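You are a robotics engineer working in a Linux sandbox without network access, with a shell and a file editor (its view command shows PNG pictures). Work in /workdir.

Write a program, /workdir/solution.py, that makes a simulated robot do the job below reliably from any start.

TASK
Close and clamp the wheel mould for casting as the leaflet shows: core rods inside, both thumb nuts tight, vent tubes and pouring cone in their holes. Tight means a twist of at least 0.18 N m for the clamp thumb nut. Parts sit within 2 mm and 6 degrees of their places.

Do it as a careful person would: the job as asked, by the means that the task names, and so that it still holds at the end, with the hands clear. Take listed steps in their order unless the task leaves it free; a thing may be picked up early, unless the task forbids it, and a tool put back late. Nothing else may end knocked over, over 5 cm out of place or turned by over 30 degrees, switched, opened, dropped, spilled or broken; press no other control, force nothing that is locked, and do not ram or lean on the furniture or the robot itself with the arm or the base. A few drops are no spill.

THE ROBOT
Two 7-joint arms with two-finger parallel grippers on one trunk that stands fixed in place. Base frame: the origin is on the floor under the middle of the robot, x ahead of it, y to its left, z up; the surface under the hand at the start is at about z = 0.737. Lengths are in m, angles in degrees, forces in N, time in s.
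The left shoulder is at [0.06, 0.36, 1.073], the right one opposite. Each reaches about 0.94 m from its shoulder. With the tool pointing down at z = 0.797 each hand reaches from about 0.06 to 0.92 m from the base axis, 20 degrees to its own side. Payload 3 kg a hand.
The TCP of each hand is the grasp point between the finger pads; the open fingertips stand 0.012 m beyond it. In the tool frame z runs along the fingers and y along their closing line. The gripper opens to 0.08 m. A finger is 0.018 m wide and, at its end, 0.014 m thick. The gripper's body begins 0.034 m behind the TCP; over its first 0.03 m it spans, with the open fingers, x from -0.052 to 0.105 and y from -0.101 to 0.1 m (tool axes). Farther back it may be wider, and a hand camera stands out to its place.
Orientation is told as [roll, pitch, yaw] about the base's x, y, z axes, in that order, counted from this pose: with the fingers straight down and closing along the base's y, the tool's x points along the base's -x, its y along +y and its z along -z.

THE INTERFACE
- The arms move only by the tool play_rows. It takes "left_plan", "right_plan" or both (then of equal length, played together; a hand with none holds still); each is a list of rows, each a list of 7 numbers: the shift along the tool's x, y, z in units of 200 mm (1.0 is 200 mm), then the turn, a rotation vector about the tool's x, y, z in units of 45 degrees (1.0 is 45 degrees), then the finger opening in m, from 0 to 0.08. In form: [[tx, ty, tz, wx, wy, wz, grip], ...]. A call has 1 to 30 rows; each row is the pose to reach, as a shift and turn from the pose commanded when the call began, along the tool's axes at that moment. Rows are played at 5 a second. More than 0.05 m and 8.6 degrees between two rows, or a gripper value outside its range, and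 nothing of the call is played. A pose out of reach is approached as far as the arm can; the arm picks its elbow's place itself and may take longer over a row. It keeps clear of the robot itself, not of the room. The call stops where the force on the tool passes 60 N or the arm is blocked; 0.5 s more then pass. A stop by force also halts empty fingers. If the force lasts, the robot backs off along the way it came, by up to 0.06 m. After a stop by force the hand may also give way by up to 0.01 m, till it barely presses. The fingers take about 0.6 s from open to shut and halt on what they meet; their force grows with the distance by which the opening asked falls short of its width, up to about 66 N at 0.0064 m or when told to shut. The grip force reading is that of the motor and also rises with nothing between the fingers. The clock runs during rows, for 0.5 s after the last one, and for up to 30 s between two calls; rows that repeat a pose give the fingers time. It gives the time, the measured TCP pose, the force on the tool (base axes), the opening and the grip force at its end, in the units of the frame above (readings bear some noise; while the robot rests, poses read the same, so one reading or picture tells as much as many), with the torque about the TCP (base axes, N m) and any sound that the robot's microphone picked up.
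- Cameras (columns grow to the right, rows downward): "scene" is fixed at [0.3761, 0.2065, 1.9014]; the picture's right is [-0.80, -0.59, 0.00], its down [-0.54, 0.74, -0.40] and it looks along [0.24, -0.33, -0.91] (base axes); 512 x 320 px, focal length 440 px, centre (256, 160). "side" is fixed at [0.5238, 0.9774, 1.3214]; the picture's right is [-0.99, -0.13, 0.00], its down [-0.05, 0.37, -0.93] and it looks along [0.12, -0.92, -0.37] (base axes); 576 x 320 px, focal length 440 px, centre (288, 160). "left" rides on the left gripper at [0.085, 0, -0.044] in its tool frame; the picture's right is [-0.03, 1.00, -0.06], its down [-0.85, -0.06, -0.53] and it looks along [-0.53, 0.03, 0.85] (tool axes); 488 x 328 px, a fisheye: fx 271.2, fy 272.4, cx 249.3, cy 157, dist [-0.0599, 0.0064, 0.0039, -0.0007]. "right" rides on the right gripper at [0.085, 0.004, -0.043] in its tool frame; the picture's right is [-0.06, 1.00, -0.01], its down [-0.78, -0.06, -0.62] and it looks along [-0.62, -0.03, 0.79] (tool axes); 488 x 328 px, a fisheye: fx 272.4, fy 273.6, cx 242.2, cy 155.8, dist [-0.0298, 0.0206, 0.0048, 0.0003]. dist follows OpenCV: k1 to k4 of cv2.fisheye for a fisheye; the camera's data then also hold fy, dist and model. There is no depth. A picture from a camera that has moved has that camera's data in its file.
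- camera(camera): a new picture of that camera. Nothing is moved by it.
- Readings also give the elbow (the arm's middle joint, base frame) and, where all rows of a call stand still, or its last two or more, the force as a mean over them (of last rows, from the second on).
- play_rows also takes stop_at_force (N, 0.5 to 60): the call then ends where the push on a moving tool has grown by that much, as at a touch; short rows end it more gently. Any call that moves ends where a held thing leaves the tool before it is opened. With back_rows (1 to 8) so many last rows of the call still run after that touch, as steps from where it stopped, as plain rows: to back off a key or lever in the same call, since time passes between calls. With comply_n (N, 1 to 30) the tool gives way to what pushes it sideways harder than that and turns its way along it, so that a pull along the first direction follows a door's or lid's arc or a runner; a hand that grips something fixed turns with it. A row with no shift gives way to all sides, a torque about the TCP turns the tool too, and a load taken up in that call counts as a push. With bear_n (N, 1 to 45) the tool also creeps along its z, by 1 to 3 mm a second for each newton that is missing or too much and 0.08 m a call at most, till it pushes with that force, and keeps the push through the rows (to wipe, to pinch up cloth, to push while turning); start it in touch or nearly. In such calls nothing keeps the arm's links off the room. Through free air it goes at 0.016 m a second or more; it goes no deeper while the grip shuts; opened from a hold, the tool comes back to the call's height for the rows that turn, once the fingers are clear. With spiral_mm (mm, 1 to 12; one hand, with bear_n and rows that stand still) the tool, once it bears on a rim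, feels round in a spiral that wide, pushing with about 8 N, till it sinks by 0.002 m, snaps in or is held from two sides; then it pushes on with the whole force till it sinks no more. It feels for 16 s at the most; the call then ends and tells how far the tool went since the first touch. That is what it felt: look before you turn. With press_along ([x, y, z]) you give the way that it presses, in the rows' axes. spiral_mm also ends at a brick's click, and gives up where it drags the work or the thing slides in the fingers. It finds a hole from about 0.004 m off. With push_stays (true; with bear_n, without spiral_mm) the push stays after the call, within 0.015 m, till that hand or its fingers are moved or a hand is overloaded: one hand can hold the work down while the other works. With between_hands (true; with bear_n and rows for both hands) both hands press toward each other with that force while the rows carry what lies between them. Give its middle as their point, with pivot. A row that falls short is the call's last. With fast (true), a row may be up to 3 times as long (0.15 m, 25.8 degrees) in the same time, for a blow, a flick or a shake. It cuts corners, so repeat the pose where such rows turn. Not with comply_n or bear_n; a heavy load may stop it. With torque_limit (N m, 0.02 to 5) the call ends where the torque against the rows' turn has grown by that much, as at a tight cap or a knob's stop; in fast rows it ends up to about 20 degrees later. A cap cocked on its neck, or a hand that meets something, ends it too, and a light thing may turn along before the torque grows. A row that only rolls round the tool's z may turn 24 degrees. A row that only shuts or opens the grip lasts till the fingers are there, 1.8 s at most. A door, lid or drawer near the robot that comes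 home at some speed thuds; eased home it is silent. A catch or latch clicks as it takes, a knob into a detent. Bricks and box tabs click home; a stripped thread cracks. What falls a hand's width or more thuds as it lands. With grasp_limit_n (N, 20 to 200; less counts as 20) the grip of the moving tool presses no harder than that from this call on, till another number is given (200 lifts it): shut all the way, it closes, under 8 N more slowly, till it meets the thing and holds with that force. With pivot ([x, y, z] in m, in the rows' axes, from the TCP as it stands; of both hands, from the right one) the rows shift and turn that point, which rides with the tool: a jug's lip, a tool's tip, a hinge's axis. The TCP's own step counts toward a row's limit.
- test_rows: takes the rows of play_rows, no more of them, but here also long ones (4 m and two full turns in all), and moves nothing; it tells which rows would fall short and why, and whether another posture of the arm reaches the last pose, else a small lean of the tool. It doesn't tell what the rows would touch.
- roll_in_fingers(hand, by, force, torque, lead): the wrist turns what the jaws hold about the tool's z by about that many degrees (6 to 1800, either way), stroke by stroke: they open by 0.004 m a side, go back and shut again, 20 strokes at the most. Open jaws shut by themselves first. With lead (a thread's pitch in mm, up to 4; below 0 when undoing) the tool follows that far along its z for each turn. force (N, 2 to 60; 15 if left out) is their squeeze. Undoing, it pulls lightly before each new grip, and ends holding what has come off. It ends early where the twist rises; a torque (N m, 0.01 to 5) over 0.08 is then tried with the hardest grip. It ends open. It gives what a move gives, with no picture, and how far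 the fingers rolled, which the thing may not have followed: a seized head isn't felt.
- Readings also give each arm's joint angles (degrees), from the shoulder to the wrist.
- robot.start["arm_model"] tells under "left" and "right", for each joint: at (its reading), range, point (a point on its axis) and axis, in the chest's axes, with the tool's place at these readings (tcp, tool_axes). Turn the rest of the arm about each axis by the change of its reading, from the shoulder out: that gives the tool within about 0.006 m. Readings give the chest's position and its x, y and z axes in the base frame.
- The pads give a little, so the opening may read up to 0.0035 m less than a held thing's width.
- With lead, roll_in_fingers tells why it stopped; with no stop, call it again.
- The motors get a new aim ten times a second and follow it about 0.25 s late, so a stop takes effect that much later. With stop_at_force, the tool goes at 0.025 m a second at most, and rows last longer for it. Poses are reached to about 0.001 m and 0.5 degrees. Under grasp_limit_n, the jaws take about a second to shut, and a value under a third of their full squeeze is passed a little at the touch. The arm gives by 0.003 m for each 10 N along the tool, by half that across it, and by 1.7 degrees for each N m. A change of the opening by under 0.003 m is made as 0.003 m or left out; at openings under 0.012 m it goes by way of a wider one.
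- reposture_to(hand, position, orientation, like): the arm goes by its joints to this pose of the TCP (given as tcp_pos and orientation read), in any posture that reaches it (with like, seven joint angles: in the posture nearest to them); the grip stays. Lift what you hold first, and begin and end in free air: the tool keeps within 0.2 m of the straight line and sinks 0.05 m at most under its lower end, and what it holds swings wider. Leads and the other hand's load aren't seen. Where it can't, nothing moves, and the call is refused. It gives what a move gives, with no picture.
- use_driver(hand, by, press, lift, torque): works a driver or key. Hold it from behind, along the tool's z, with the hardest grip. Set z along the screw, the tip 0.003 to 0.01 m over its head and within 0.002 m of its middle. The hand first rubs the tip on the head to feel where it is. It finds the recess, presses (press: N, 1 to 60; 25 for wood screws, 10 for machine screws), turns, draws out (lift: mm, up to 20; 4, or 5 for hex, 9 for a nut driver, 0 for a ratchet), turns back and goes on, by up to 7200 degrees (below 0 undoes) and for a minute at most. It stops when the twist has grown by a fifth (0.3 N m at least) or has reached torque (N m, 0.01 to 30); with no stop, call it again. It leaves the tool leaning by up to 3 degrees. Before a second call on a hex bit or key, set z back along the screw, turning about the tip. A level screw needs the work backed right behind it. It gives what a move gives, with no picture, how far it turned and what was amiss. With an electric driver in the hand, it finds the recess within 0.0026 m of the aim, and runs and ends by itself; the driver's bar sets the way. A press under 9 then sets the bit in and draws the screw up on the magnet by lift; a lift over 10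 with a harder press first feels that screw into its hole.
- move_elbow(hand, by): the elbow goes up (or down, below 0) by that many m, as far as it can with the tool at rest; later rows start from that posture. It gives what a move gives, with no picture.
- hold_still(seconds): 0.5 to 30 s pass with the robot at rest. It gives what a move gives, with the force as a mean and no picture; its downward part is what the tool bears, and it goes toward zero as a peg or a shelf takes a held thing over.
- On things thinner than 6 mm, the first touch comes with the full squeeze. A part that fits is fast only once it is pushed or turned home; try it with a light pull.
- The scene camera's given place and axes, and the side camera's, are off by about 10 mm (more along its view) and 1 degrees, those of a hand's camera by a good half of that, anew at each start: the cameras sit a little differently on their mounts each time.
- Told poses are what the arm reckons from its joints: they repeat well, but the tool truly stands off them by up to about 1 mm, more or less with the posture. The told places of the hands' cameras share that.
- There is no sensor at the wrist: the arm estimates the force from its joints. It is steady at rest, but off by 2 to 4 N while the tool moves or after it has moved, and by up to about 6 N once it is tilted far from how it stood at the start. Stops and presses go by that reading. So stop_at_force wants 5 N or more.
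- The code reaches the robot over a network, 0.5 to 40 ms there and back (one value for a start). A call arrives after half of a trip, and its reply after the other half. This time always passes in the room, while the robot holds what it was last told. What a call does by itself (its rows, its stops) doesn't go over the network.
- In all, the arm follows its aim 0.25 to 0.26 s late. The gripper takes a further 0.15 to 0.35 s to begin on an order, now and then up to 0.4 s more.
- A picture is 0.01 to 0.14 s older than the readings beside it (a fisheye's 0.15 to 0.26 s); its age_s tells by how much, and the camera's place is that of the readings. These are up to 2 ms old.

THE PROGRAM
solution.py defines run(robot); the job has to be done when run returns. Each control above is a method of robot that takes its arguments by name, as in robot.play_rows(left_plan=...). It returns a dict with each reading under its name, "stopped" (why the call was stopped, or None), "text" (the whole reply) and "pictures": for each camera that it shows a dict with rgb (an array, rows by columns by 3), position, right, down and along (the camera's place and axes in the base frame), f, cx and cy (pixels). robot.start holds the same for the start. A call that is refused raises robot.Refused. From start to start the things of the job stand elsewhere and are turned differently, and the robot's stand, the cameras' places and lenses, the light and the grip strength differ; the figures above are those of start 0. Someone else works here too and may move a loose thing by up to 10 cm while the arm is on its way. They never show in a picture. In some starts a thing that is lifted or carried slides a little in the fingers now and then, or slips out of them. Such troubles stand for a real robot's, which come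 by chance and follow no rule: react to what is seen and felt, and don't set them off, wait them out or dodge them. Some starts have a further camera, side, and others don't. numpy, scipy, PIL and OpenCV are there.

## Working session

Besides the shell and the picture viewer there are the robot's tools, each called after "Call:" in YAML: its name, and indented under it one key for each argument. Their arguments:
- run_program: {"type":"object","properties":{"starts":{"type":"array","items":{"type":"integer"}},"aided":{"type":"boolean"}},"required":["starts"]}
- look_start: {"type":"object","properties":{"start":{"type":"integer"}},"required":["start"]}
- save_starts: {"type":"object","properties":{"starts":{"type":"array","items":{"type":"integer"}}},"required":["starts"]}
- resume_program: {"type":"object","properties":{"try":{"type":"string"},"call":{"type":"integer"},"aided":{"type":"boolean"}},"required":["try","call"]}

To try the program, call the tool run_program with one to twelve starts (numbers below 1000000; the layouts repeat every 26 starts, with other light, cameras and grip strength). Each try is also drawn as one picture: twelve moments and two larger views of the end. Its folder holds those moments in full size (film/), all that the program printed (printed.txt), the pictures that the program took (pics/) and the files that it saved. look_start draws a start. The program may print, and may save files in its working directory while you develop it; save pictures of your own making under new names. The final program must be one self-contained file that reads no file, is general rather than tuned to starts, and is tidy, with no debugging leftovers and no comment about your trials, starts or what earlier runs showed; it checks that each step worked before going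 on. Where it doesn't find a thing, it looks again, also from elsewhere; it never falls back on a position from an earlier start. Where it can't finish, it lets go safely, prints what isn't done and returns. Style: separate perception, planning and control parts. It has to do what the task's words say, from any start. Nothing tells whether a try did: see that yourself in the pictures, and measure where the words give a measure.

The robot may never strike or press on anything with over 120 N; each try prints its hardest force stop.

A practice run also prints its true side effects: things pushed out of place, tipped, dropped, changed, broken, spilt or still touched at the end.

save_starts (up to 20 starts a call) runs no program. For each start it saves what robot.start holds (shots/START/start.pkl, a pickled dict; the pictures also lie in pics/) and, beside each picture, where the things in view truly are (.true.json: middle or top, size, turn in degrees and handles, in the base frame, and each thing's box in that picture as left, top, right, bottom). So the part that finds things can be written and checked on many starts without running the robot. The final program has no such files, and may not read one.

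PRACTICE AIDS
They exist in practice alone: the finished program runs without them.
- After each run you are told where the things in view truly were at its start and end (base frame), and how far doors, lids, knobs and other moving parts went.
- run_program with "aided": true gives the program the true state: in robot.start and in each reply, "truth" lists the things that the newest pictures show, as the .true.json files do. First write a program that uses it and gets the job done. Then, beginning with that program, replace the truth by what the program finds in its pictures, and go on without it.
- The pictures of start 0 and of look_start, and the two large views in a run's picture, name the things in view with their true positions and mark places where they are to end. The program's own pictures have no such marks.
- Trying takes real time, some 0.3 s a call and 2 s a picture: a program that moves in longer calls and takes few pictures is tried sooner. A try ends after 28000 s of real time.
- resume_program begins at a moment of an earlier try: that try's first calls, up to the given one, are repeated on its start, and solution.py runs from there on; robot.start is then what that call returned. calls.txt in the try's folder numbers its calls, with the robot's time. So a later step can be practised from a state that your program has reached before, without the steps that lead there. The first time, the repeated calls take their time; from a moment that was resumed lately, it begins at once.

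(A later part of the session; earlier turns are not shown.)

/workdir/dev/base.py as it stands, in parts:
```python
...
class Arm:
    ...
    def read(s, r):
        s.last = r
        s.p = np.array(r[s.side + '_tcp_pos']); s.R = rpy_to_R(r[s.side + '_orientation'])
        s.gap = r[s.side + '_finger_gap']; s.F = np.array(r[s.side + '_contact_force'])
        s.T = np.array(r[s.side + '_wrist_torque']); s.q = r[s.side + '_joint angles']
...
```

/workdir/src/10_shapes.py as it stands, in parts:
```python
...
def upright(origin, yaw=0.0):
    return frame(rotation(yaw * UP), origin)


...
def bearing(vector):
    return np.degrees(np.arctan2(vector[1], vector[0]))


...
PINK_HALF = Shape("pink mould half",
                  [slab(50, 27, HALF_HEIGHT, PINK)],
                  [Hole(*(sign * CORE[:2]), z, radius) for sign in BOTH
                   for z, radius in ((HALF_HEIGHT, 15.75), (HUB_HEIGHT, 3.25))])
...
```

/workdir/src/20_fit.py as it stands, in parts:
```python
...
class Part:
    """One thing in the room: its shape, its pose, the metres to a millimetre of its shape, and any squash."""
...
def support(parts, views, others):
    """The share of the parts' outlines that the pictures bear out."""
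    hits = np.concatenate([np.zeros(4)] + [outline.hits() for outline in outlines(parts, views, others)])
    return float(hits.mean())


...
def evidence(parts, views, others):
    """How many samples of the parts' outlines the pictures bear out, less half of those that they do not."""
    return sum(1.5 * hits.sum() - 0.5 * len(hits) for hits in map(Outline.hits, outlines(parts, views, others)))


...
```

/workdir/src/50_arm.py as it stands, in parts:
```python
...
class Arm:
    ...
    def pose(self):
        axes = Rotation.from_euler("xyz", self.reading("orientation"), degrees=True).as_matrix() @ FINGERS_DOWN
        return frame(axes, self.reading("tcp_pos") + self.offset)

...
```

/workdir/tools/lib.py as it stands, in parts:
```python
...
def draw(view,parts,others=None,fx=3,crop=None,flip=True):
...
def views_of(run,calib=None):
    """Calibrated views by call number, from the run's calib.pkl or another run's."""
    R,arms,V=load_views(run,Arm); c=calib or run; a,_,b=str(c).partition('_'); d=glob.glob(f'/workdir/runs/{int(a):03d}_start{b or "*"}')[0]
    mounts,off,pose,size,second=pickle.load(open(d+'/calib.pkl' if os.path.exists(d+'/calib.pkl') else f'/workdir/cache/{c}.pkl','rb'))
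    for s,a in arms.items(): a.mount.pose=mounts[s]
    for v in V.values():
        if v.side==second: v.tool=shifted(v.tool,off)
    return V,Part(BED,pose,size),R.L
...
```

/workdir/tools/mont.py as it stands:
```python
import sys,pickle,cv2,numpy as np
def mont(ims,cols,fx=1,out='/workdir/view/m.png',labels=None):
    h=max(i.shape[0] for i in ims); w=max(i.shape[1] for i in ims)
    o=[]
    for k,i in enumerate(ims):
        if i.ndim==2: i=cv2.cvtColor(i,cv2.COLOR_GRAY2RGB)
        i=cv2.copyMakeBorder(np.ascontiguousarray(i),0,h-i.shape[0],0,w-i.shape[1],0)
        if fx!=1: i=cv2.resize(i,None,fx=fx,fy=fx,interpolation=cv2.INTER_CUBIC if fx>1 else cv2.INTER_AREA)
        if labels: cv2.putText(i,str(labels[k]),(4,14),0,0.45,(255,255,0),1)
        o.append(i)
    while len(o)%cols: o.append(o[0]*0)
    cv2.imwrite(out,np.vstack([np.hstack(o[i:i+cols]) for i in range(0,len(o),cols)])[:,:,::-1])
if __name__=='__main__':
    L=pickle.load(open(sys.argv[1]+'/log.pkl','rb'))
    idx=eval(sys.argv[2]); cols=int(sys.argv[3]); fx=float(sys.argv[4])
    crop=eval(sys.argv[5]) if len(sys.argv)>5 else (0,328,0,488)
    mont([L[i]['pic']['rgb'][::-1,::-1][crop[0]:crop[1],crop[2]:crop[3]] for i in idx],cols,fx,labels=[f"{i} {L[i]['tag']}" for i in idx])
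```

```bash
cd /workdir && cat src/20_fit.py
```

```text
# ======================================================================================================
# Perception: cameras, fitting shapes to pictures, and finding the parts
# ======================================================================================================

class Part:
    """One thing in the room: its shape, its pose, the metres to a millimetre of its shape, and any squash."""

    def __init__(self, shape, pose, size, squash=1.0):
        self.shape, self.pose, self.size, self.squash = shape, pose, size, squash
        self.held = False

    @property
    def origin(self):
        return self.pose[:3, 3]

    @property
    def middle(self):
        return self.to_base(self.shape.height / 2 * UP)

    @property
    def stands(self):
        return tilt_of(self.pose) < 1

    def to_base(self, points):
        return transform(self.pose, np.asarray(points) * [1, self.squash, 1] * self.size)

    def to_own(self, points):
        return transform(inverse(self.pose), points) / [1, self.squash, 1] / self.size

    def skin(self):
        return self.to_base(self.shape.skin)

    def at(self, pose):
        return Part(self.shape, pose, self.size, self.squash)

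    def encloses(self, other):
        """Whether a good share of another part lies in this one's place."""
        shape, points = self.shape, self.to_own(other.skin())
        height = BED_FLOOR if shape is BED else shape.height
        half = np.array([shape.half_length, shape.half_width, height / 2])
        return (np.abs(points - height / 2 * UP) < half + (0.5 if shape.round else -1)).all(1).mean() > 0.12

    def rules_out(self, other):
        """Whether this part leaves no room for another. Round ones sit in holes, in a fixture's only upright."""
        has_hole = self.shape is not other.shape and (self.shape not in FIXTURES or tilt_of(other.pose) < 25)
        return not (other.shape.round and has_hole) and self.encloses(other)

    def hides(self, eye, points, grow):
        eye, points = self.to_own(eye), self.to_own(points)
        return np.any([solid.blocks(eye, points, grow) for solid in self.shape.solids], axis=0)


def finger_blocks(gap):
    """The two fingers in the tool's frame, in millimetres."""
    sections = ((9.0, 0.0, 14.0, -7.0, 12.0), (9.5, 7.0, 22.0, -18.0, -7.0), (11.0, 11.0, 26.5, -45.0, -18.0))
    blocks = []
    for sign, (half_width, inner, outer, back, front) in itertools.product(BOTH, sections):
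        near, far = sorted((sign * (gap / MM / 2 + inner), sign * (gap / MM / 2 + outer)))
        blocks.append(Block((-half_width, near, back), (half_width, far, front)))
    return blocks


def told_pose(picture):
    axes = np.column_stack([picture["right"], picture["down"], picture["along"]])
    return frame(Rotation.from_matrix(axes).as_matrix(), picture["position"])


class Mount:
    """How a camera sits on what carries it. The pose starts as the told one and is corrected by calibration."""

    def __init__(self, pose):
        self.pose = pose


class View:
    """A picture, with the pose of the tool that carried the camera. A fixed camera has no fingers."""

    def __init__(self, picture, mount, tool, gap=None):
        self.image = picture["rgb"].astype(np.float32)
        self.mount, self.tool = mount, tool
        self.fingers = [] if gap is None else finger_blocks(gap)
        self.focal = np.array([picture["f"], picture.get("fy", picture["f"])])
        self.centre = np.array([picture["cx"], picture["cy"]])
        self.distortion = picture.get("dist")

    @property
    def camera(self):
        return self.tool @ self.mount.pose

    @property
    def eye(self):
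        return self.camera[:3, 3]

    def project(self, points):
        local = transform(inverse(self.camera), points)
        if self.distortion is None:
            gain = 1 / np.maximum(local[..., 2], 1e-6)
        else:
            radius = np.hypot(local[..., 0], local[..., 1]) + 1e-12
            angle = np.minimum(np.arctan2(radius, local[..., 2]), 1.6)
            gain = angle * np.polyval([*self.distortion[::-1], 1.0], angle ** 2) / radius
        return local[..., :2] * gain[..., None] * self.focal + self.centre

    def shows(self, points):
        """Which points lie inside the picture and not behind the fingers."""
        pixels = self.project(points)
        inside = (pixels > 4).all(1) & (pixels < np.array(self.image.shape[1::-1]) - 5).all(1)
        inside &= np.linalg.norm((pixels - self.centre) / self.focal, axis=1) < 0.95
        to_tool = inverse(self.tool)
        eye, local = transform(to_tool, self.eye) / MM, transform(to_tool, points) / MM
        for block in self.fingers:
            inside[inside] = ~block.blocks(eye, local[inside], 1.2)
        return inside


def sample(image, pixels, method=cv2.INTER_LINEAR):
    pixels = pixels.astype(np.float32)
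    return cv2.remap(image, pixels[..., 0], pixels[..., 1], method, borderMode=cv2.BORDER_REPLICATE)


class Outline:
    """The edges of a part that a view should show, and where the picture has them."""

    FAINT, CLEAR = 4.0, 16.0

    def __init__(self, part, view, others):
        self.view = view
        pixel = np.linalg.norm(part.middle - view.eye) / view.focal[0] / part.size
        self.slack = max(1.0, 0.35 / pixel)
        table = part.shape.edges(part.to_own(view.eye), pixel * (1.5 if part.shape.round else 3))
        points = part.to_base(table[:, :3])
        seen = view.shows(points) & ~part.hides(view.eye, points, -0.3)
        for other in others:
            if other is not part:
                seen &= ~other.hides(view.eye, points + 2 * MM * unit(view.eye - points), 0.8)
        table, self.points = table[seen], points[seen]
        self.pixels, self.tint = view.project(self.points), table[:, 9:]
        self.tinted = self.tint.any(1)
        slope = np.stack([view.project(self.points + 1e-6 * step) - self.pixels for step in np.eye(3)], 2) / 1e-6
        along, inward = (np.einsum("nij,nj->ni", slope, table[:, i:i + 3] @ part.pose[:3, :3].T) for i in (3, 6))
        across = unit(along)[:, ::-1] * [-1, 1]
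        self.normal = across * np.where((across * inward).sum(1) < 0, -1, 1)[:, None]
        self.gradient = np.einsum("ni,nij->nj", self.normal, slope)

    def __len__(self):
        return int(self.tinted.sum())

    def best_shift(self, span):
        """The shift in the picture that lays most of the outline on edges of the right colour change."""
        smooth = cv2.GaussianBlur(self.view.image, (0, 0), 1.3)
        shifts = np.array(list(itertools.product(np.arange(-span, span + 1, 1.5), repeat=2)))
        some = np.flatnonzero(self.tinted)[::len(self) // 200 + 1]
        pixels, rise = self.pixels[some, None] + shifts, 0
        for axis in (0, 1):
            change = sample(cv2.Sobel(smooth, cv2.CV_32F, 1 - axis, axis, scale=1 / 8), pixels)
            rise = rise + np.einsum("nsc,nc->ns", change, self.tint[some]) * self.normal[some, axis, None]
        score = np.tanh(np.maximum(rise, 0) / 5).sum(0) * (1 - 0.1 * (shifts ** 2).sum(1) / span ** 2)
        return shifts[score.argmax()]

    def trace(self, reach, shift=(0.0, 0.0)):
        """For each sample: how many pixels inward its edge lies, and how clear that edge is (0 to 1)."""
        steps = np.arange(-reach - 1.5, reach + 1.6, 0.5)
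        line = (self.pixels + shift)[:, None] + steps[:, None] * self.normal[:, None]
        sideways = (self.normal[:, ::-1] * [-1, 1])[:, None]
        profile = np.mean([sample(self.view.image, line + k * sideways, cv2.INTER_CUBIC) for k in (-1, 0, 1)], 0)
        change, places = profile[:, 3:] - profile[:, :-3], steps[3:] - 0.75
        size = np.linalg.norm(change, axis=2)
        fitting = np.where(self.tinted[:, None], 2 * np.einsum("nsc,nc->ns", change, self.tint), size * (reach < 3))
        strength = np.clip(fitting, 0, size)
        peak = (size[:, 1:-1] >= size[:, 2:]) & (size[:, 1:-1] > size[:, :-2])
        merit = peak * np.tanh(strength[:, 1:-1] / 30) * np.exp(-0.7 * (places[1:-1] / reach) ** 2)
        rows, best = np.arange(len(size)), merit.argmax(1) + 1
        before, top, after = (size[rows, best + k] for k in (-1, 0, 1))
        found = places[best] + np.clip(0.25 * (before - after) / np.minimum(before - 2 * top + after, -1e-6), -1, 1)
        # The bright side of an edge spreads a little into the dark one.
        contrast = change[rows, best].sum(1) / (np.abs(profile[rows, best] + profile[rows, best + 3]).sum(1) + 3)
        clarity = np.clip((strength[rows, best] - self.FAINT) / (self.CLEAR - self.FAINT), 0, 1)
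        return found + 0.33 * contrast, clarity * (merit.max(1) > 0)

    def equations(self, reach, span):
        """Offsets in pixels and their robust weights."""
        reach, shift = reach * self.slack, self.best_shift(span) if span else np.zeros(2)
        offset, clarity = self.trace(reach, shift)
        return offset + self.normal @ shift, clarity / (1 + (4 * offset / reach) ** 2) / (0.3 * reach) ** 2

    def motion_columns(self, pose):
        """How the samples move in the picture when the part shifts along and turns about a frame's axes."""
        lever = np.cross(self.points - pose[:3, 3], self.gradient)
        return np.hstack([self.gradient @ pose[:3, :3], np.radians(lever) @ pose[:3, :3]])

    def hits(self):
        offset, clarity = self.trace(2 * self.slack)
        return ((np.abs(offset) < self.slack) & (clarity > 0.15))[self.tinted]


def outlines(parts, views, others):
    every = (Outline(part, view, others) for part, view in itertools.product(parts, views))
    return [outline for outline in every if len(outline) >= 6]


def support(parts, views, others):
    """The share of the parts' outlines that the pictures bear out."""
    hits = np.concatenate([np.zeros(4)] + [outline.hits() for outline in outlines(parts, views, others)])
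    return float(hits.mean())


def twist(step):
    return frame(rotation(step[3:]), step[:3])


FIXED = 0.003


def spread(across, up, tilt, yaw):
    """How far a part may be from where it is thought to be, in millimetres and degrees."""
    return np.array([across * MM, across * MM, up * MM, tilt, tilt, yaw])


def doubt_of(part, doubt):
    """The spread of a loose part. One that stands keeps its level and stays upright."""
    if part.stands and not part.held:
        return spread(doubt, 0.2 + 0.1 * doubt, 0.05, FIXED if part.shape.round else doubt)
    return spread(doubt, doubt, 1.5 * doubt, 1.5 * doubt)


def fit(parts, views, others, doubt, span=0, reaches=(5, 3, 2, 2), about=None):
    """Move parts, as one body, onto their edges in the views, and tell how well they then fit.

    The doubt is told along and about the axes of the frame `about`. With a span, the outlines are first
    slid by up to that many pixels.
    """
    about = upright(parts[0].middle) if about is None else about
    starts, total = [inverse(about) @ part.pose for part in parts], np.zeros(6)
    for index, reach in enumerate(reaches):
        matrix, pull = np.diag(doubt ** -2.0), -total / doubt ** 2
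        for outline in outlines(parts, views, others):
            offset, weight = outline.equations(reach, 0 if index else span)
            columns = outline.motion_columns(about)
            matrix, pull = matrix + columns.T @ (columns * weight[:, None]), pull + columns.T @ (weight * offset)
        total += np.linalg.solve(matrix, pull)
        for part, start in zip(parts, starts):
            part.pose = about @ twist(total) @ start
    return support(parts, views, others)


def evidence(parts, views, others):
    """How many samples of the parts' outlines the pictures bear out, less half of those that they do not."""
    return sum(1.5 * hits.sum() - 0.5 * len(hits) for hits in map(Outline.hits, outlines(parts, views, others)))


def is_there(part, views, others):
    """Whether the views show a part where it is thought to be. The bright top of a round one may look too low."""
    seen, others = part.at(part.pose), [other for other in others if other is not part]
    share = fit([seen], views, others, spread(0.5, 3, 0.3, FIXED if part.shape.round else 0.5), 8)
    off, askew = seen.origin - part.origin, np.linalg.norm(rotation_vector((inverse(part.pose) @ seen.pose)[:3, :3]))
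    note('  result', round(share, 2), off / MM, round(askew, 1), err(seen))
    low, high = (-7, 5) if part.shape.round else (-2.5, 2.5)
    return share > 0.48 and np.linalg.norm(off[:2]) < 2 * MM and low < off[2] / MM < high and askew < 4


def fit_held(part, view, others):
    """Where a held part lies, which may have slid down or tipped between the fingers.

    One view cannot tell how far off a round part is, so it counts as either slid or shifted, not both.
    """
    shape, pads = part.shape, frame(part.pose[:3, :3], transform(view.tool, 0.007 * UP))

    def guess(slide, tip, doubt):
        moved = part.at(shifted(turned(part.pose, tip * pads[:3, 1], pads[:3, 3]), -slide * MM * UP))
        fit([moved], [view], others, np.array(doubt) * spread(1, 1, 1, 1), 0, (5, 4, 3, 2, 2, 2), pads)
        return moved

    sliding = (FIXED, 1, 1, FIXED, FIXED, FIXED) if shape.round else (0.5, 1, 1.5, 0.3, 1, 1)
    tips = (0,) if shape.round else (0, 3, -3)
    guesses = [guess(slide, tip, sliding) for slide in range(-4, 12, 2) for tip in tips]
    best = max(guesses, key=lambda moved: evidence([moved], [view], others))
    if shape.round and abs(best.origin[2] - part.origin[2]) < 2.2 * MM:
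        return guess(0, 0, (FIXED if shape.slender else 1, 1, FIXED, 0.05, 1 if shape is CONE else FIXED, FIXED))
    return best


def fit_at_any_range(part, view):
    """Fit a part that may look larger or smaller than expected, from several places along the line of sight."""
    guesses = [part.at(shifted(part.pose, share * (view.eye - part.origin))) for share in np.linspace(-0.12, 0.12, 7)]
    part.pose = max(guesses, key=lambda guess: fit([guess], [view], [], spread(10, 12, 0.02, 5), 30, (8, 5, 3, 2))).pose


def calibrate(bed, views, span, reaches, size_doubt):
    """Correct a hand camera's mount, with the bed's pose and the parts' size, from views of the bed.

    Each view may be shifted a little by itself, as the tool stands slightly off its told pose.
    """
    if len(views) == 1:
        fit_at_any_range(bed, views[0])
    mount = views[0].mount
    doubt = np.hstack([spread(10, 12, 0.02, 5), spread(6, 8, 0.7, 0.7), size_doubt, [0.3 * MM] * 3 * len(views)])
    total = np.zeros(len(doubt))
    for index, reach in enumerate(reaches):
        matrix, pull = np.diag(doubt ** -2.0), -total / doubt ** 2
        for number, view in enumerate(views):
            own = slice(13 + 3 * number, 16 + 3 * number)
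            for outline in outlines([bed.at(shifted(bed.pose, total[own]))], [view], []):
                offset, weight = outline.equations(reach, span if index == 0 and view is views[-1] else 0)
                columns = np.zeros((len(offset), len(doubt)))
                columns[:, :6] = outline.motion_columns(bed.pose)
                columns[:, 6:12] = -outline.motion_columns(view.camera)
                columns[:, 12] = ((outline.points - bed.origin) * outline.gradient).sum(1)
                columns[:, own] = outline.gradient
                matrix, pull = matrix + columns.T @ (columns * weight[:, None]), pull + columns.T @ (weight * offset)
        step = np.linalg.solve(matrix, pull)
        total += step
        bed.pose, mount.pose = bed.pose @ twist(step[:6]), mount.pose @ twist(step[6:12])
        bed.size *= 1 + step[12]
    return support([bed], views, [])
```

```bash
cd /workdir && cat src/30_find.py
```

```text
def grid(pose, half_x, half_y, pitch):
    """Points in rows and columns on a level rectangle."""
    x, y = np.meshgrid(*(pitch * np.arange(-(half // pitch), half // pitch + 1) for half in (half_x, half_y)))
    return transform(pose, np.stack([x, y, 0 * x], -1))


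def is_teal(image):
    red, green, blue = np.moveaxis(np.log(cv2.blur(image, (3, 3)) + 8), 2, 0)
    return (green - red > 0.12) & (np.abs(blue - green) < 0.3)


Mat = namedtuple("Mat", "pose half_depth half_length")


def find_mat(views, around):
    """The teal mat, looked for on the level of the pose `around`. Its x points away from the robot."""
    points = grid(around, 0.45, 0.7, 0.004)
    votes = np.zeros(points.shape[:2])
    for view in views:
        shown = view.shows(points.reshape(-1, 3)).reshape(votes.shape)
        votes += shown * (sample(is_teal(view.image).astype(np.float32), view.project(points)) - 0.4)
    teal = cv2.morphologyEx((votes > 0).astype(np.uint8), cv2.MORPH_OPEN, np.ones((3, 3)))
    count, labels, stats, _ = cv2.connectedComponentsWithStats(cv2.dilate(teal, np.ones((3, 3))))
    if count < 2 or stats[1:, cv2.CC_STAT_AREA].max() < 3000:
        return None
    patch = points[(labels == 1 + stats[1:, cv2.CC_STAT_AREA].argmax()) & (teal > 0)]
    middle, sides, angle = cv2.minAreaRect(patch[:, :2].astype(np.float32))
    yaw = wrapped(angle + 90 * (sides[0] > sides[1]), 180)
    return Mat(upright((*middle, around[2, 3]), yaw), min(sides) / 2, max(sides) / 2)


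# The mix of the logarithms of red, green and blue by which each kind of part stands out by about 1.
HUES = {BED: (3, -3, 0), BLUE_HALF: (0, -3, 3), PINK_HALF: (1.2, -2, 0.8), RACK: (0.8, 1, -1.8), STAND: (0.8, 1, -1.8),
        PLATE: (2.5, -1.5, 0), NUT: (1.5, -3, 0), CONE: (2, -0.5, 0), TUBE: (1.7, -2.4, 0.7), ROD: (-0.9, 4.1, -3.2)}
BORNE_OUT = 0.45


def hue_of(view, shape):
    return np.log(cv2.GaussianBlur(view.image, (0, 0), 0.8) + 8) @ np.float32(HUES[shape])


def sight_ranges(view, things):
    """For each pixel, how far the view reaches before it meets a finger or one of the things."""
    ranges = np.full(view.image.shape[:2], 0.55, np.float32)
    clouds = [transform(view.tool, block.skin(1.0) * MM) for block in view.fingers] + [part.skin() for part in things]
    points = np.vstack(clouds)
    columns, rows = np.clip(view.project(points).round().astype(int), 0, np.array(ranges.shape[::-1]) - 1).T
    np.minimum.at(ranges, (rows, columns), np.linalg.norm(points - view.eye, axis=1))
    return np.pad(cv2.dilate(cv2.erode(ranges, np.ones((9, 9))), np.ones((7, 7)))[4:-4, 4:-4], 4)


def fit_freely(part, views, others):
    """Fit a part that may be tilted, and tell its support. One that turns out nearly upright is taken to stand."""
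    share = fit([part], views, others, spread(4, 4, 12, 10), 0, (7, 5, 4, 3, 2, 2))
    if part.pose[2, 2] < 0 and part.shape is not CONE:
        part.pose = turned(part.pose, 180 * part.pose[:3, 0], part.middle)
    if tilt_of(part.pose) > (7 if part.shape.round else 1.8):
        return share
    part.pose = turned(part.pose, swing(part.pose[:3, 2], UP), part.middle)
    return fit([part], views, others, spread(2, 2, FIXED, FIXED if part.shape.round else 2), 0, (3, 2))


class Cells:
    """Points in rows and columns, and where each of some views has them."""

    def __init__(self, points, views):
        self.points, rows = points, points.reshape(len(points), -1, 3)
        self.sights = [(view, np.float32(view.project(rows)), np.float16(np.linalg.norm(rows - view.eye, axis=2)))
                       for view in views]

    def mean(self, measure, known):
        """The mean of a measure over the views in which no known thing hides a point."""
        total, count = 0, 0
        for view, pixels, distance in self.sights:
            ranges = sight_ranges(view, known)
            values = measure(view, pixels, ranges)
            seen = (distance < sample(ranges, pixels, cv2.INTER_NEAREST)) & np.isfinite(values)
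            total, count = total + np.where(seen, values, 0), count + seen
        return total / np.maximum(count + 0.5, min(len(self.sights), 3))


class Finder:
    """Finds parts on and round the mat in some views. What it finds is added to the known things."""

    BORDER = 0.11

    def __init__(self, views, mat, size, known):
        self.views, self.mat, self.size, self.known = views, mat, size, list(known)

    def plane(self, height, pitch):
        mat = self.mat
        return grid(shifted(mat.pose, height * UP), mat.half_depth + self.BORDER, mat.half_length + self.BORDER, pitch)

    def space(self):
        pitch = 2.5 * MM
        return Cells(self.plane(0, pitch)[:, :, None] + np.arange(-0.008, 0.1, pitch)[:, None] * UP, self.views)

    def level_guesses(self, shape, height):
        """Upright parts, so high over the mat, whose top's rim lies on edges that the views agree on."""
        def slopes(view, pixels, _):
            slope = np.array(np.gradient(cv2.GaussianBlur(sample(hue_of(view, shape), pixels), (0, 0), 1))[::-1])
            return slope / (np.hypot(*slope) + 0.08)

        pitch, edges = 1.5 * MM, shape.edges(1e4 * UP, 1.0)
        edges = edges[edges[:, 2] == edges[0, 2]]
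        uphill = edges[:, 6:9] * np.sign((edges[:, 9:] @ HUES[shape]).round(3))[:, None]
        rim = (edges[:, :3] - uphill * (shape is CONE)) * self.size
        cells = Cells(self.plane(height + rim[0, 2], pitch), self.views)
        field, scores = cells.mean(slopes, self.known).astype(np.float32), []
        turns = [rotation(yaw * UP) for yaw in range(0, 1 if shape.round else 180, 3)]
        middle = int(np.linalg.norm(rim[:, :2], axis=1).max() / pitch) + 2
        for turn in turns:
            columns, rows, _ = (turn @ rim.T / pitch + middle).round().astype(int)
            kernel = np.zeros((2 * middle + 1, 2 * middle + 1, 3), np.float32)
            np.add.at(kernel, (rows, columns), uphill @ turn.T)
            scores.append(sum(cv2.filter2D(field[axis], -1, kernel[..., axis]) for axis in (0, 1)))
        best, choice = np.max(scores, axis=0), np.argmax(scores, axis=0)
        for _ in range(3):
            cell = np.unravel_index(best.argmax(), best.shape)
            best[np.linalg.norm(cells.points - cells.points[cell], axis=2) < shape.half_width * self.size] = -np.inf
            pose = frame(self.mat.pose[:3, :3] @ turns[choice[cell]], cells.points[cell] - rim[0, 2] * UP)
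            yield Part(shape, pose, self.size)

    def standing(self, shape):
        """Parts that stand on the mat, with their support."""
        for part in self.level_guesses(shape, 0.0):
            yield fit([part], self.views, self.known, spread(3, 1, FIXED, FIXED if shape.round else 3)), part

    def raised(self, shape):
        """Parts that lie about level on something, or beside the mat, with their support."""
        for height in np.arange(-0.007, 0.066, 0.007):
            for part in self.level_guesses(shape, height):
                yield fit_freely(part, self.views, self.known), part

    def likeness(self, shape, view, pixels, ranges):
        """How much pixels stand out as a part's would, from 0 to 1. Grey parts are told only against the mat."""
        hue, teal = hue_of(view, shape), is_teal(view.image).astype(np.float32) + 1e-4
        if shape.slender:
            hue = cv2.morphologyEx(hue, cv2.MORPH_TOPHAT, np.ones((13, 13)))
        else:
            hue -= cv2.blur(hue * teal, (201, 201)) / cv2.blur(teal, (201, 201))
        if shape in (PLATE, CONE):
            mat = view.project(grid(self.mat.pose, self.mat.half_depth, self.mat.half_length, 0.004).reshape(-1, 3))
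            on_mat = cv2.fillConvexPoly(np.zeros_like(ranges), cv2.convexHull(mat.astype(np.int32)), 1)
            hue[cv2.erode(ranges * on_mat, np.ones((5, 5))) < ranges.max()] = np.nan
        return sample(np.clip(1.5 * hue - 0.45, 0, 1), pixels)

    def filling(self, shape):
        """How well the views agree on each cell of the space being of a part's colour."""
        return self.space.mean(functools.partial(self.likeness, shape), self.known).reshape(self.space.points.shape[:3])

    def on_end(self, shape):
        """Slender parts that stand upright in columns of their colour, with their support."""
        points = self.space.points
        heights = points[0, 0, :, 2] - self.mat.pose[2, 3]
        columns = self.filling(shape)[..., (heights > 0) & (heights < shape.height * self.size)].mean(2)
        for _ in range(6):
            foot = points[np.unravel_index(columns.argmax(), columns.shape)][0]
            columns[np.linalg.norm(points[:, :, 0] - foot, axis=2) < 6 * MM] = 0
            part = Part(shape, at_height(upright(foot), self.mat.pose[2, 3]), self.size)
            yield fit([part], self.views, self.known, spread(2, 1, FIXED, FIXED)), part

    def clumps(self, shape):
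        """The groups of cells that the views agree on being of a part's colour, with how well they agree."""
        filling = self.filling(shape)
        peaks = ndimage.uniform_filter(filling, 2 if shape.slender else 7)
        for _ in range(4):
            peak = np.unravel_index(peaks.argmax(), peaks.shape)
            if peaks[peak] < 0.25:
                return
            labels, _ = ndimage.label(np.maximum(filling, peaks) > (0.6 if shape.slender else 0.85) * peaks[peak])
            clump = labels == labels[peak]
            yield peaks[peak], self.space.points[clump]
            near = ndimage.maximum_filter(clump, 5)
            peaks[near], filling[near] = 0, 0

    def best_fit(self, shape, poses):
        """Of the parts fitted from some poses, the one with the most evidence, and its support."""
        parts = [Part(shape, pose, self.size) for pose in poses]
        tries = [(fit_freely(part, self.views, self.known), part) for part in parts]
        return max(tries, key=lambda pair: evidence([pair[1]], self.views, self.known))

    def anyhow(self, shape):
        """Parts in any pose, laid along clumps of their colour, with their support."""
        length = shape.height * self.size
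        for agreement, clump in self.clumps(shape):
            middle, (thin, _, long) = clump.mean(0), np.linalg.eigh(np.cov(clump.T, bias=True))[1].T
            if shape.slender:
                along = (clump - middle) @ long
                poses = [frame(rotation(swing(UP, long)), middle + foot * long)
                         for foot in (along.min() + MM, along.max() - MM - length, -length / 2)]
            elif shape.round:
                turns = [(0, 0, 0), (180, 0, 0)] + [75 * heading(yaw) for yaw in range(0, 360, 30)]
                foot = middle - (0.75 if shape is CONE else 0.5) * length * UP
                poses = [turned(upright(foot), turn, middle) for turn in turns]
            else:
                up = thin * np.sign(thin[2])
                poses = [frame(np.column_stack([long, np.cross(up, long), up]), middle - length / 2 * up)]
            share, part = self.best_fit(shape, poses)
            if share > 0.25 and not shape.slender:
                nudges = [np.zeros(3), *(4 * MM * part.pose[:3, :3].T), *(-4 * MM * part.pose[:3, :3].T)]
                share, part = self.best_fit(shape, [shifted(part.pose, nudge) for nudge in nudges])
            yield share * min(1, 0.4 + agreement), part

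    def find(self, shape, count):
        """Up to so many parts of a shape: those that fit best and lie neither in one another nor in other things."""
        if shape.slender:
            ways, least, sure = [self.on_end, self.anyhow], 0.48, 0.68
        elif shape is CONE:
            ways, least, sure = [self.standing, self.anyhow], 0.45, 0.68
        else:
            ways, least, sure = [self.standing] + [self.anyhow, self.raised] * (shape not in FIXTURES), 0.57, 0.78
        seen, found = [], []
        for pair in (pair for way in ways for pair in way(shape)):
            note('  guess', shape.name, pair[0], err(pair[1]))
            seen, found = sorted([*seen, pair], key=lambda each: -each[0]), []
            for share, part in seen:
                others = self.known + [each[1] for each in found]
                if share > least and not any(other.rules_out(part) for other in others):
                    found.append((share, part))
            if len(found) >= count and found[count - 1][0] > sure:
                break
        parts = [self.grounded(part) for _, part in found[:count]]
        self.known += parts
        return parts

    def find_all(self, wanted):
        """As many parts of each shape as are wanted and can be found. The large ones come first: they hide others."""
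        order = (BLUE_HALF, PINK_HALF, RACK, STAND, PLATE, NUT, CONE, TUBE, ROD)
        return [part for shape in order if wanted[shape] for part in self.find(shape, wanted[shape])]

    def grounded(self, part):
        """A slender part's height is seen poorly, so one that stands in the rack or near the mat is put there."""
        if not part.shape.slender or tilt_of(part.pose) > 12:
            return part
        sunk = part.at(at_height(upright(part.middle), self.mat.pose[2, 3] + RACK_FLOOR * self.size))
        racked = any(thing.shape is RACK and thing.encloses(sunk) for thing in self.known)
        sunk.pose = sunk.pose if racked else at_height(sunk.pose, self.mat.pose[2, 3])
        if abs(part.origin[2] - sunk.origin[2]) > (15 if racked else 6) * MM:
            return part
        fit([sunk], self.views, self.known, spread(2, FIXED, FIXED, FIXED))
        return sunk


def find_bed(view, mat):
    """The empty bed in one view from above, or None. Its height follows from how large it looks."""
    levels = [mat._replace(pose=shifted(mat.pose, height * UP)) for height in np.linspace(-0.027, 0.027, 7)]
    share, bed = max((pair for level in levels for pair in Finder([view], level, 0.96 * MM, []).standing(BED)),
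                     key=lambda pair: pair[0])
    note('bed', share, bed.origin / MM)
    return bed if share > BORNE_OUT else None


def find_mould(mould, views, mat):
    """Bring the bed and what is on it to where the views show them. Tells whether they were found."""
    def moved_to(bed):
        move = min((bed @ upright((0, 0, 0), yaw) @ inverse(mould[0].pose) for yaw in (0, 180)),
                   key=lambda pose: -pose[0, 0])
        parts = [part.at(move @ part.pose) for part in mould]
        return fit(parts, views, parts, spread(5, 0.1, FIXED, 4), 10, (8, 5, 3, 2, 2)), parts

    share, parts = moved_to(mould[0].pose)
    if share < BORNE_OUT:
        beds = [bed for _, bed in Finder(views, mat, mould[0].size, []).standing(BED)]
        share, parts = max((moved_to(at_height(bed.pose, mat.pose[2, 3])) for bed in beds), key=lambda pair: pair[0])
    if share > BORNE_OUT:
        for part, seen in zip(mould, parts):
            part.pose = seen.pose
    return share > BORNE_OUT
```

```bash
cd /workdir && grep -v guess runs/035_start7008/notes.txt | head -12; grep -v guess runs/035_start7012/notes.txt | sed -n 1,40p; sed -n 30,60p runs/035_start7008/calls.txt; ls tools; cat tools/lib.py
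```

```text
[6 t=6] bed 0.988 [672.2   14.38 739.09]
[20 t=37] left calibrated 1.0 [677.07  11.11 742.44] 0.968 @677.1,11.1,742.4
   [21] ! move_elbow left hand out of reach, approached as far as the arm can: row 1
[36 t=69] right calibrated 1.0 [676.71  11.3  742.66] 0.968 @676.7,11.3,742.7
   [37] ! move_elbow right hand out of reach, approached as far as the arm can: row 1
[55 t=111] survey 12 12 half @676.8,253.2,742.9 half @666.5,-144.5,742.9 late @771.9,17.5,742.9  nut @745.3,-111.4,743.3  nut @773.8,-324.0,743.6 cone @847.4,-174.4,743.7 tube @791.1,159.7,744.4 tube @788.9,116.3,744.4  rod @778.7,259.0,742.4  rod @767.8,194.3,742.4
[55 t=111] ===== pink mould half pink mould half fit right 2.4 [-0. -0. 75.] [-0.  0. 87.]
[59 t=147]   mould 0.99 clam @677.1,11.0,742.7
[63 t=152]   located 0.9 @666.3,-144.1,742.4 [-0.19  0.42 -0.42]
[66 t=156]   hover 0.88 @666.3,-144.2,742.7
[67 t=158]   reached 0.0 [ 0.  -0.4  0.1]
[70 t=161]   gripped @666.3,-144.2,742.8 50.9 52.2 15.9 [ 0.1 -0.5  0.1]
[6 t=7] bed 0.988 [661.64 -26.98 748.25]
[21 t=44] right calibrated 1.0 [671.4  -24.59 744.04] 0.976 @671.4,-24.6,744.0
   [22] ! move_elbow right hand out of reach, approached as far as the arm can: row 1
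[37 t=77] left calibrated 0.99 [671.44 -24.79 744.51] 0.976 @671.4,-24.8,744.5
[54 t=114] survey 12 12 half @577.9,147.4,744.7 half @682.5,-165.2,744.7 late @789.8,-20.8,744.7  nut @845.1,-215.1,744.9  nut @815.6,-265.6,745.0 cone @864.4,-113.5,744.9 tube @758.4,103.5,746.0 tube @750.9,146.6,746.0  rod @743.4,189.7,746.0  rod @711.9,234.7,744.0
[54 t=114] ===== pink mould half pink mould half fit right 2.4 [-0. -0. 34.] [  0.   0. 100.]
[58 t=131]   mould 1.0 clam @671.4,-24.7,744.3
[62 t=137]   located 0.94 @682.5,-165.3,744.5 [-0.   -0.08 -0.18]
[65 t=141]   hover 0.8 @682.5,-165.4,744.5
[67 t=144]   reached 0.0 [-0.3 -2.1 -0.6]
[70 t=148]   gripped @682.4,-165.4,744.6 51.1 52.7 16.3 [-0.4 -2.2 -0.7]
[73 t=154]   in hand 0.8 [-0.24  0.5   0.24] [-0.04 -0.08  0.04] @670.4,-24.9,773.8 51.1 mould 0.24
[73 t=154] SETBACK the mould is not where it was
[75 t=160]   in hand 0.81 [-0.03 -0.05 -0.11] [-0.14  0.29 -0.2 ] @692.0,-202.3,758.8 51.1 mould 0.89
[77 t=164]     down [ 0.47 -0.18  0.66] [-0.8 -1.1 -0.5]
[97 t=206] survey 12 12 half @578.0,147.5,744.8 half @692.8,-200.8,744.5 late @789.7,-20.7,744.7  nut @844.9,-214.9,744.9  nut @815.4,-265.5,744.9 cone @864.3,-113.5,745.0 tube @758.1,103.4,746.0 tube @750.9,146.7,746.0  rod @743.4,189.7,746.0  rod @712.0,234.7,744.0
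[97 t=206] ===== pink mould half pink mould half fit right 2.5 [-0. -0. 10.] [  0.   0. 100.]
[101 t=224]   mould 1.0 clam @671.3,-24.6,744.1
[105 t=231]   located 0.94 @692.9,-201.0,744.4 [ 0.07 -0.23 -0.09]
[108 t=235]   hover 0.87 @692.9,-201.1,744.4
[109 t=237]   reached 0.0 [ 0.1 -0.3  0.5]
[112 t=240]   gripped @692.9,-201.1,744.5 51.1 52.7 16.4 [ 0.6 -0.5  0.2]
[115 t=247]   in hand 0.84 [-0.11  0.39  0.21] [0.3  0.05 0.03] @670.5,-24.9,773.4 51.1 mould 0.74
[117 t=251]    peck 0 [0. 0.] [0.16 0.1 ] depth 4.7
[118 t=253]     down [ 0.49 -0.04  0.11] [-1.5 -0.8 -0.9]
[122 t=259]   result 0.94 [ 0.36  0.13 -0.18] 0.2 @671.9,-24.5,754.1
[122 t=259] ===== core rod core rod fit left 2.2 [ -0.  -0. -32.] [  0.   0. -45.]
[127 t=271]   mould 0.89 clam @671.2,-24.3,744.4 pink @671.6,-24.0,754.5
[131 t=277]   located 0.79 @744.0,190.1,745.3 [ 0.56  0.43 -0.66]
[134 t=281]   hover 0.88 @744.0,190.0,745.4
[136 t=284]   reached 0.0 [ 0.3  1.4 -0.4]
[139 t=287]   gripped @744.0,190.1,745.4 4.7 5.7 33.6 [ 0.3  1.3 -0.4]
[142 t=292]   in hand 0.85 [ 0.   -0.17  2.52] [-0.  0. -0.] @668.0,-1.9,787.0 4.7 mould 0.89
[145 t=297]    peck 0 [0. 0.] [ 0.03 -0.03] depth 9.4
[146 t=300]     down [ 0.16 -0.98  1.42] [ 0.1 -0.4 -0.8]
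[147 t=302]     down [ 0.7  -0.94  1.42] [-1.8 -0.8 -1.2]
[151 t=308]   result 0.74 [-0.31 -0.56 -1.75] 0.0 @667.3,-1.6,755.3
[151 t=308] ===== core rod core rod fit left 2.5 [ -0.   0. -24.] [  0.   0. -52.]
[155 t=313]   mould 0.75 clam @671.5,-24.6,744.0 pink @671.1,-24.3,754.1
[155 t=313]   result 0.9 [-0.09 -0.3  -2.45] 0.1 @667.7,-1.6,754.3
30 57.2 s camera
31 60.5 s play_rows
32 60.5 s camera
33 65.7 s play_rows
34 65.7 s camera
35 69.4 s play_rows
36 69.5 s camera
37 70.9 s move_elbow
38 76.8 s play_rows
39 80.8 s play_rows
40 80.8 s camera
41 84.9 s play_rows
42 85.0 s camera
43 88.1 s play_rows
44 88.1 s camera
45 92.2 s play_rows
46 92.3 s camera
47 95.4 s play_rows
48 99.1 s play_rows
49 99.1 s camera
50 103.3 s play_rows
51 103.3 s camera
52 106.4 s play_rows
53 106.4 s camera
54 110.8 s play_rows
55 110.8 s camera
56 145.1 s play_rows
57 145.1 s camera
58 147.1 s play_rows
59 147.1 s camera
60 150.0 s play_rows
drift.py
ed.py
gaps.py
hist.py
joints.py
lay.py
lib.py
lint.py
mc.py
mkres.py
mont.py
nolog.py
pics.py
replay.py
rerun.py
slides.py
stats.py
tight.py
truth.py
verify.py
verify2.py
import os; os.environ.setdefault('OPENBLAS_NUM_THREADS','1')
import sys,glob,pickle,time
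sys.path.insert(0,'/workdir/tools')
from mont import mont
for _f in sorted(glob.glob('/workdir/src/*.py')): exec(compile(open(_f).read(),_f,'exec'))
np.set_printoptions(precision=2,suppress=True,linewidth=170)
SH={'clamp bed':BED,'pink mould half':PINK_HALF,'blue mould half':BLUE_HALF,'pressure plate':PLATE,'clamp thumb nut':NUT,'pouring cone':CONE,'brass core rod':ROD,'vent tube':TUBE}
def true_parts(T):
    s=[t for t in T if t['name']=='teal project board'][0]['size'][0]/0.7*MM
    return [Part(SH[t['name']],upright(t['centre'][:2]+[t['foot_top_z'][0]],t['yaw']),s) for t in T if t['name'] in SH]
def draw(view,parts,others=None,fx=3,crop=None,flip=True):
    im=cv2.resize(view.image.clip(0,255).astype('u1'),None,fx=fx,fy=fx,interpolation=cv2.INTER_CUBIC); P=[]
    for p in parts:
        for o in outlines([p],[view],parts if others is None else others):
            off,cl=o.trace(2*o.slack); off=off/o.slack; P.append(o.pixels)
            for a,g in zip(o.pixels,(abs(off)<1)&(cl>.15)): cv2.circle(im,tuple(np.int32((a*fx+(fx-1)/2)*16)),14,(255,255,0) if g else (255,0,255),-1,cv2.LINE_AA,4)
    if crop:
        c=(view.project(parts[0].middle)*fx).astype(int); w,h=crop
        x=int(np.clip(c[0]-w//2,0,im.shape[1]-w)); y=int(np.clip(c[1]-h//2,0,im.shape[0]-h)); im=im[y:y+h,x:x+w]
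    return im[::-1,::-1] if flip else im
def true_scene(T):
    parts=true_parts(T); bed=[p for p in parts if p.shape is BED][0]; s=bed.size
    fwd=bed.pose[:3,1]*np.sign(bed.pose[0,1]); site=upright(bed.origin,bearing(fwd))
    sc=Scene(Mat(site@upright((45*s,0,0)),155*s,350*s)); sc.mould=[bed]; sc.loose=[p for p in parts if p is not bed]
    sc.fixtures=[Part(RACK,site@upright(np.array([109.5,182,0])*s,90),s),Part(STAND,site@upright(np.array([110,-150,0])*s),s)]
    return sc
from replay import load_views, load_log, Replay, Done
def note(*a): pass
def load(run):
    """Calibrated views of an aided run, by call number; the bed; the log."""
    R,arms,V=load_views(run,Arm); f=f'/workdir/cache/{run}.pkl'; os.makedirs('/workdir/cache',exist_ok=True)
    if not os.path.exists(f):
        vs=list(V.values()); bed=[p for p in true_parts(vs[1].truth) if p.shape is BED][0] if vs[1].truth else find_bed(vs[0],Mat(upright(vs[0].tool[:3,3]+(.07,0,-.18)),.15,.35)); beds={}
        for some,sd in ((vs[1:8],.03),(vs[8:15],1e-5)):
            bed=bed.at(bed.pose); beds[some[0].side]=bed
            for k in range(7): calibrate(bed,some[:k+1],30,(8,6,4,3,2,2),sd)
            calibrate(bed,some,0,(2,2,2),sd)
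        a,b=beds.values()
        pickle.dump(({s:x.mount.pose for s,x in arms.items()},a.origin-b.origin,a.pose,a.size,vs[8].side),open(f,'wb'))
    mounts,off,pose,size,second=pickle.load(open(f,'rb'))
    for s,a in arms.items(): a.mount.pose=mounts[s]
    for v in V.values():
        if v.side==second: v.tool=shifted(v.tool,off)
    return V,Part(BED,pose,size),R.L
def tparts(T,size): 
    out=[]
    for t in T:
        if t['name'] in SH:
            sh=SH[t['name']]; p=Part(sh,upright(t['centre'][:2]+[t['foot_top_z'][0]],t['yaw']),size); p.t=t; out.append(p)
    return out
def surveys(run):
    V,bed,L=load(run); ks=list(V); n=8 if int(run.split('_')[0])>=24 else 6
    return [[V[k] for k in ks[15:15+n]],[V[k] for k in ks[-n:]]],bed
def truth_of(views):
    out=[]
    for v in views:
        for t in v.truth:
            if t['name'] in SH and not any(o['name']==t['name'] and np.linalg.norm(np.subtract(o['centre'],t['centre']))<.004 for o in out): out.append(t)
    return out
RUNS24=['24_%d'%s for s in (104,105,110,111,114,117,120,122,126,129)]
def views_of(run,calib=None):
    """Calibrated views by call number, from the run's calib.pkl or another run's."""
    R,arms,V=load_views(run,Arm); c=calib or run; a,_,b=str(c).partition('_'); d=glob.glob(f'/workdir/runs/{int(a):03d}_start{b or "*"}')[0]
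    mounts,off,pose,size,second=pickle.load(open(d+'/calib.pkl' if os.path.exists(d+'/calib.pkl') else f'/workdir/cache/{c}.pkl','rb'))
    for s,a in arms.items(): a.mount.pose=mounts[s]
    for v in V.values():
        if v.side==second: v.tool=shifted(v.tool,off)
    return V,Part(BED,pose,size),R.L
def err(p): return p
```

```bash
cd /workdir && cat > /tmp/fa.py <<'EOF'
exec(open('/workdir/tools/lib.py').read())
V,bed,L=views_of('35_7012')
print(list(V)[:40])
ims=[]
for k in (73,115):
    v=V[k]
    held=Part(PINK_HALF,upright((0.6704,-0.0249,0.7738),bearing(bed.pose[:3,0])),bed.size)
    print(k,support([bed],[v],[bed,held]),evidence([bed],[v],[bed,held]))
    ims.append(draw(v,[bed],[bed,held],fx=2))
cv2.imwrite('view/m.png',np.hstack(ims)[...,::-1])
EOF
python3 /tmp/fa.py
```

```text
[2, 3, 6, 9, 11, 13, 15, 17, 19, 21, 25, 27, 29, 31, 33, 35, 37, 39, 41, 43, 45, 48, 50, 52, 54, 56, 58, 60, 62, 65, 69, 73, 75, 82, 84, 86, 88, 91, 93, 95]
73 0.2318181818181818 -31.5
115 0.7232142857142857 133.0
```

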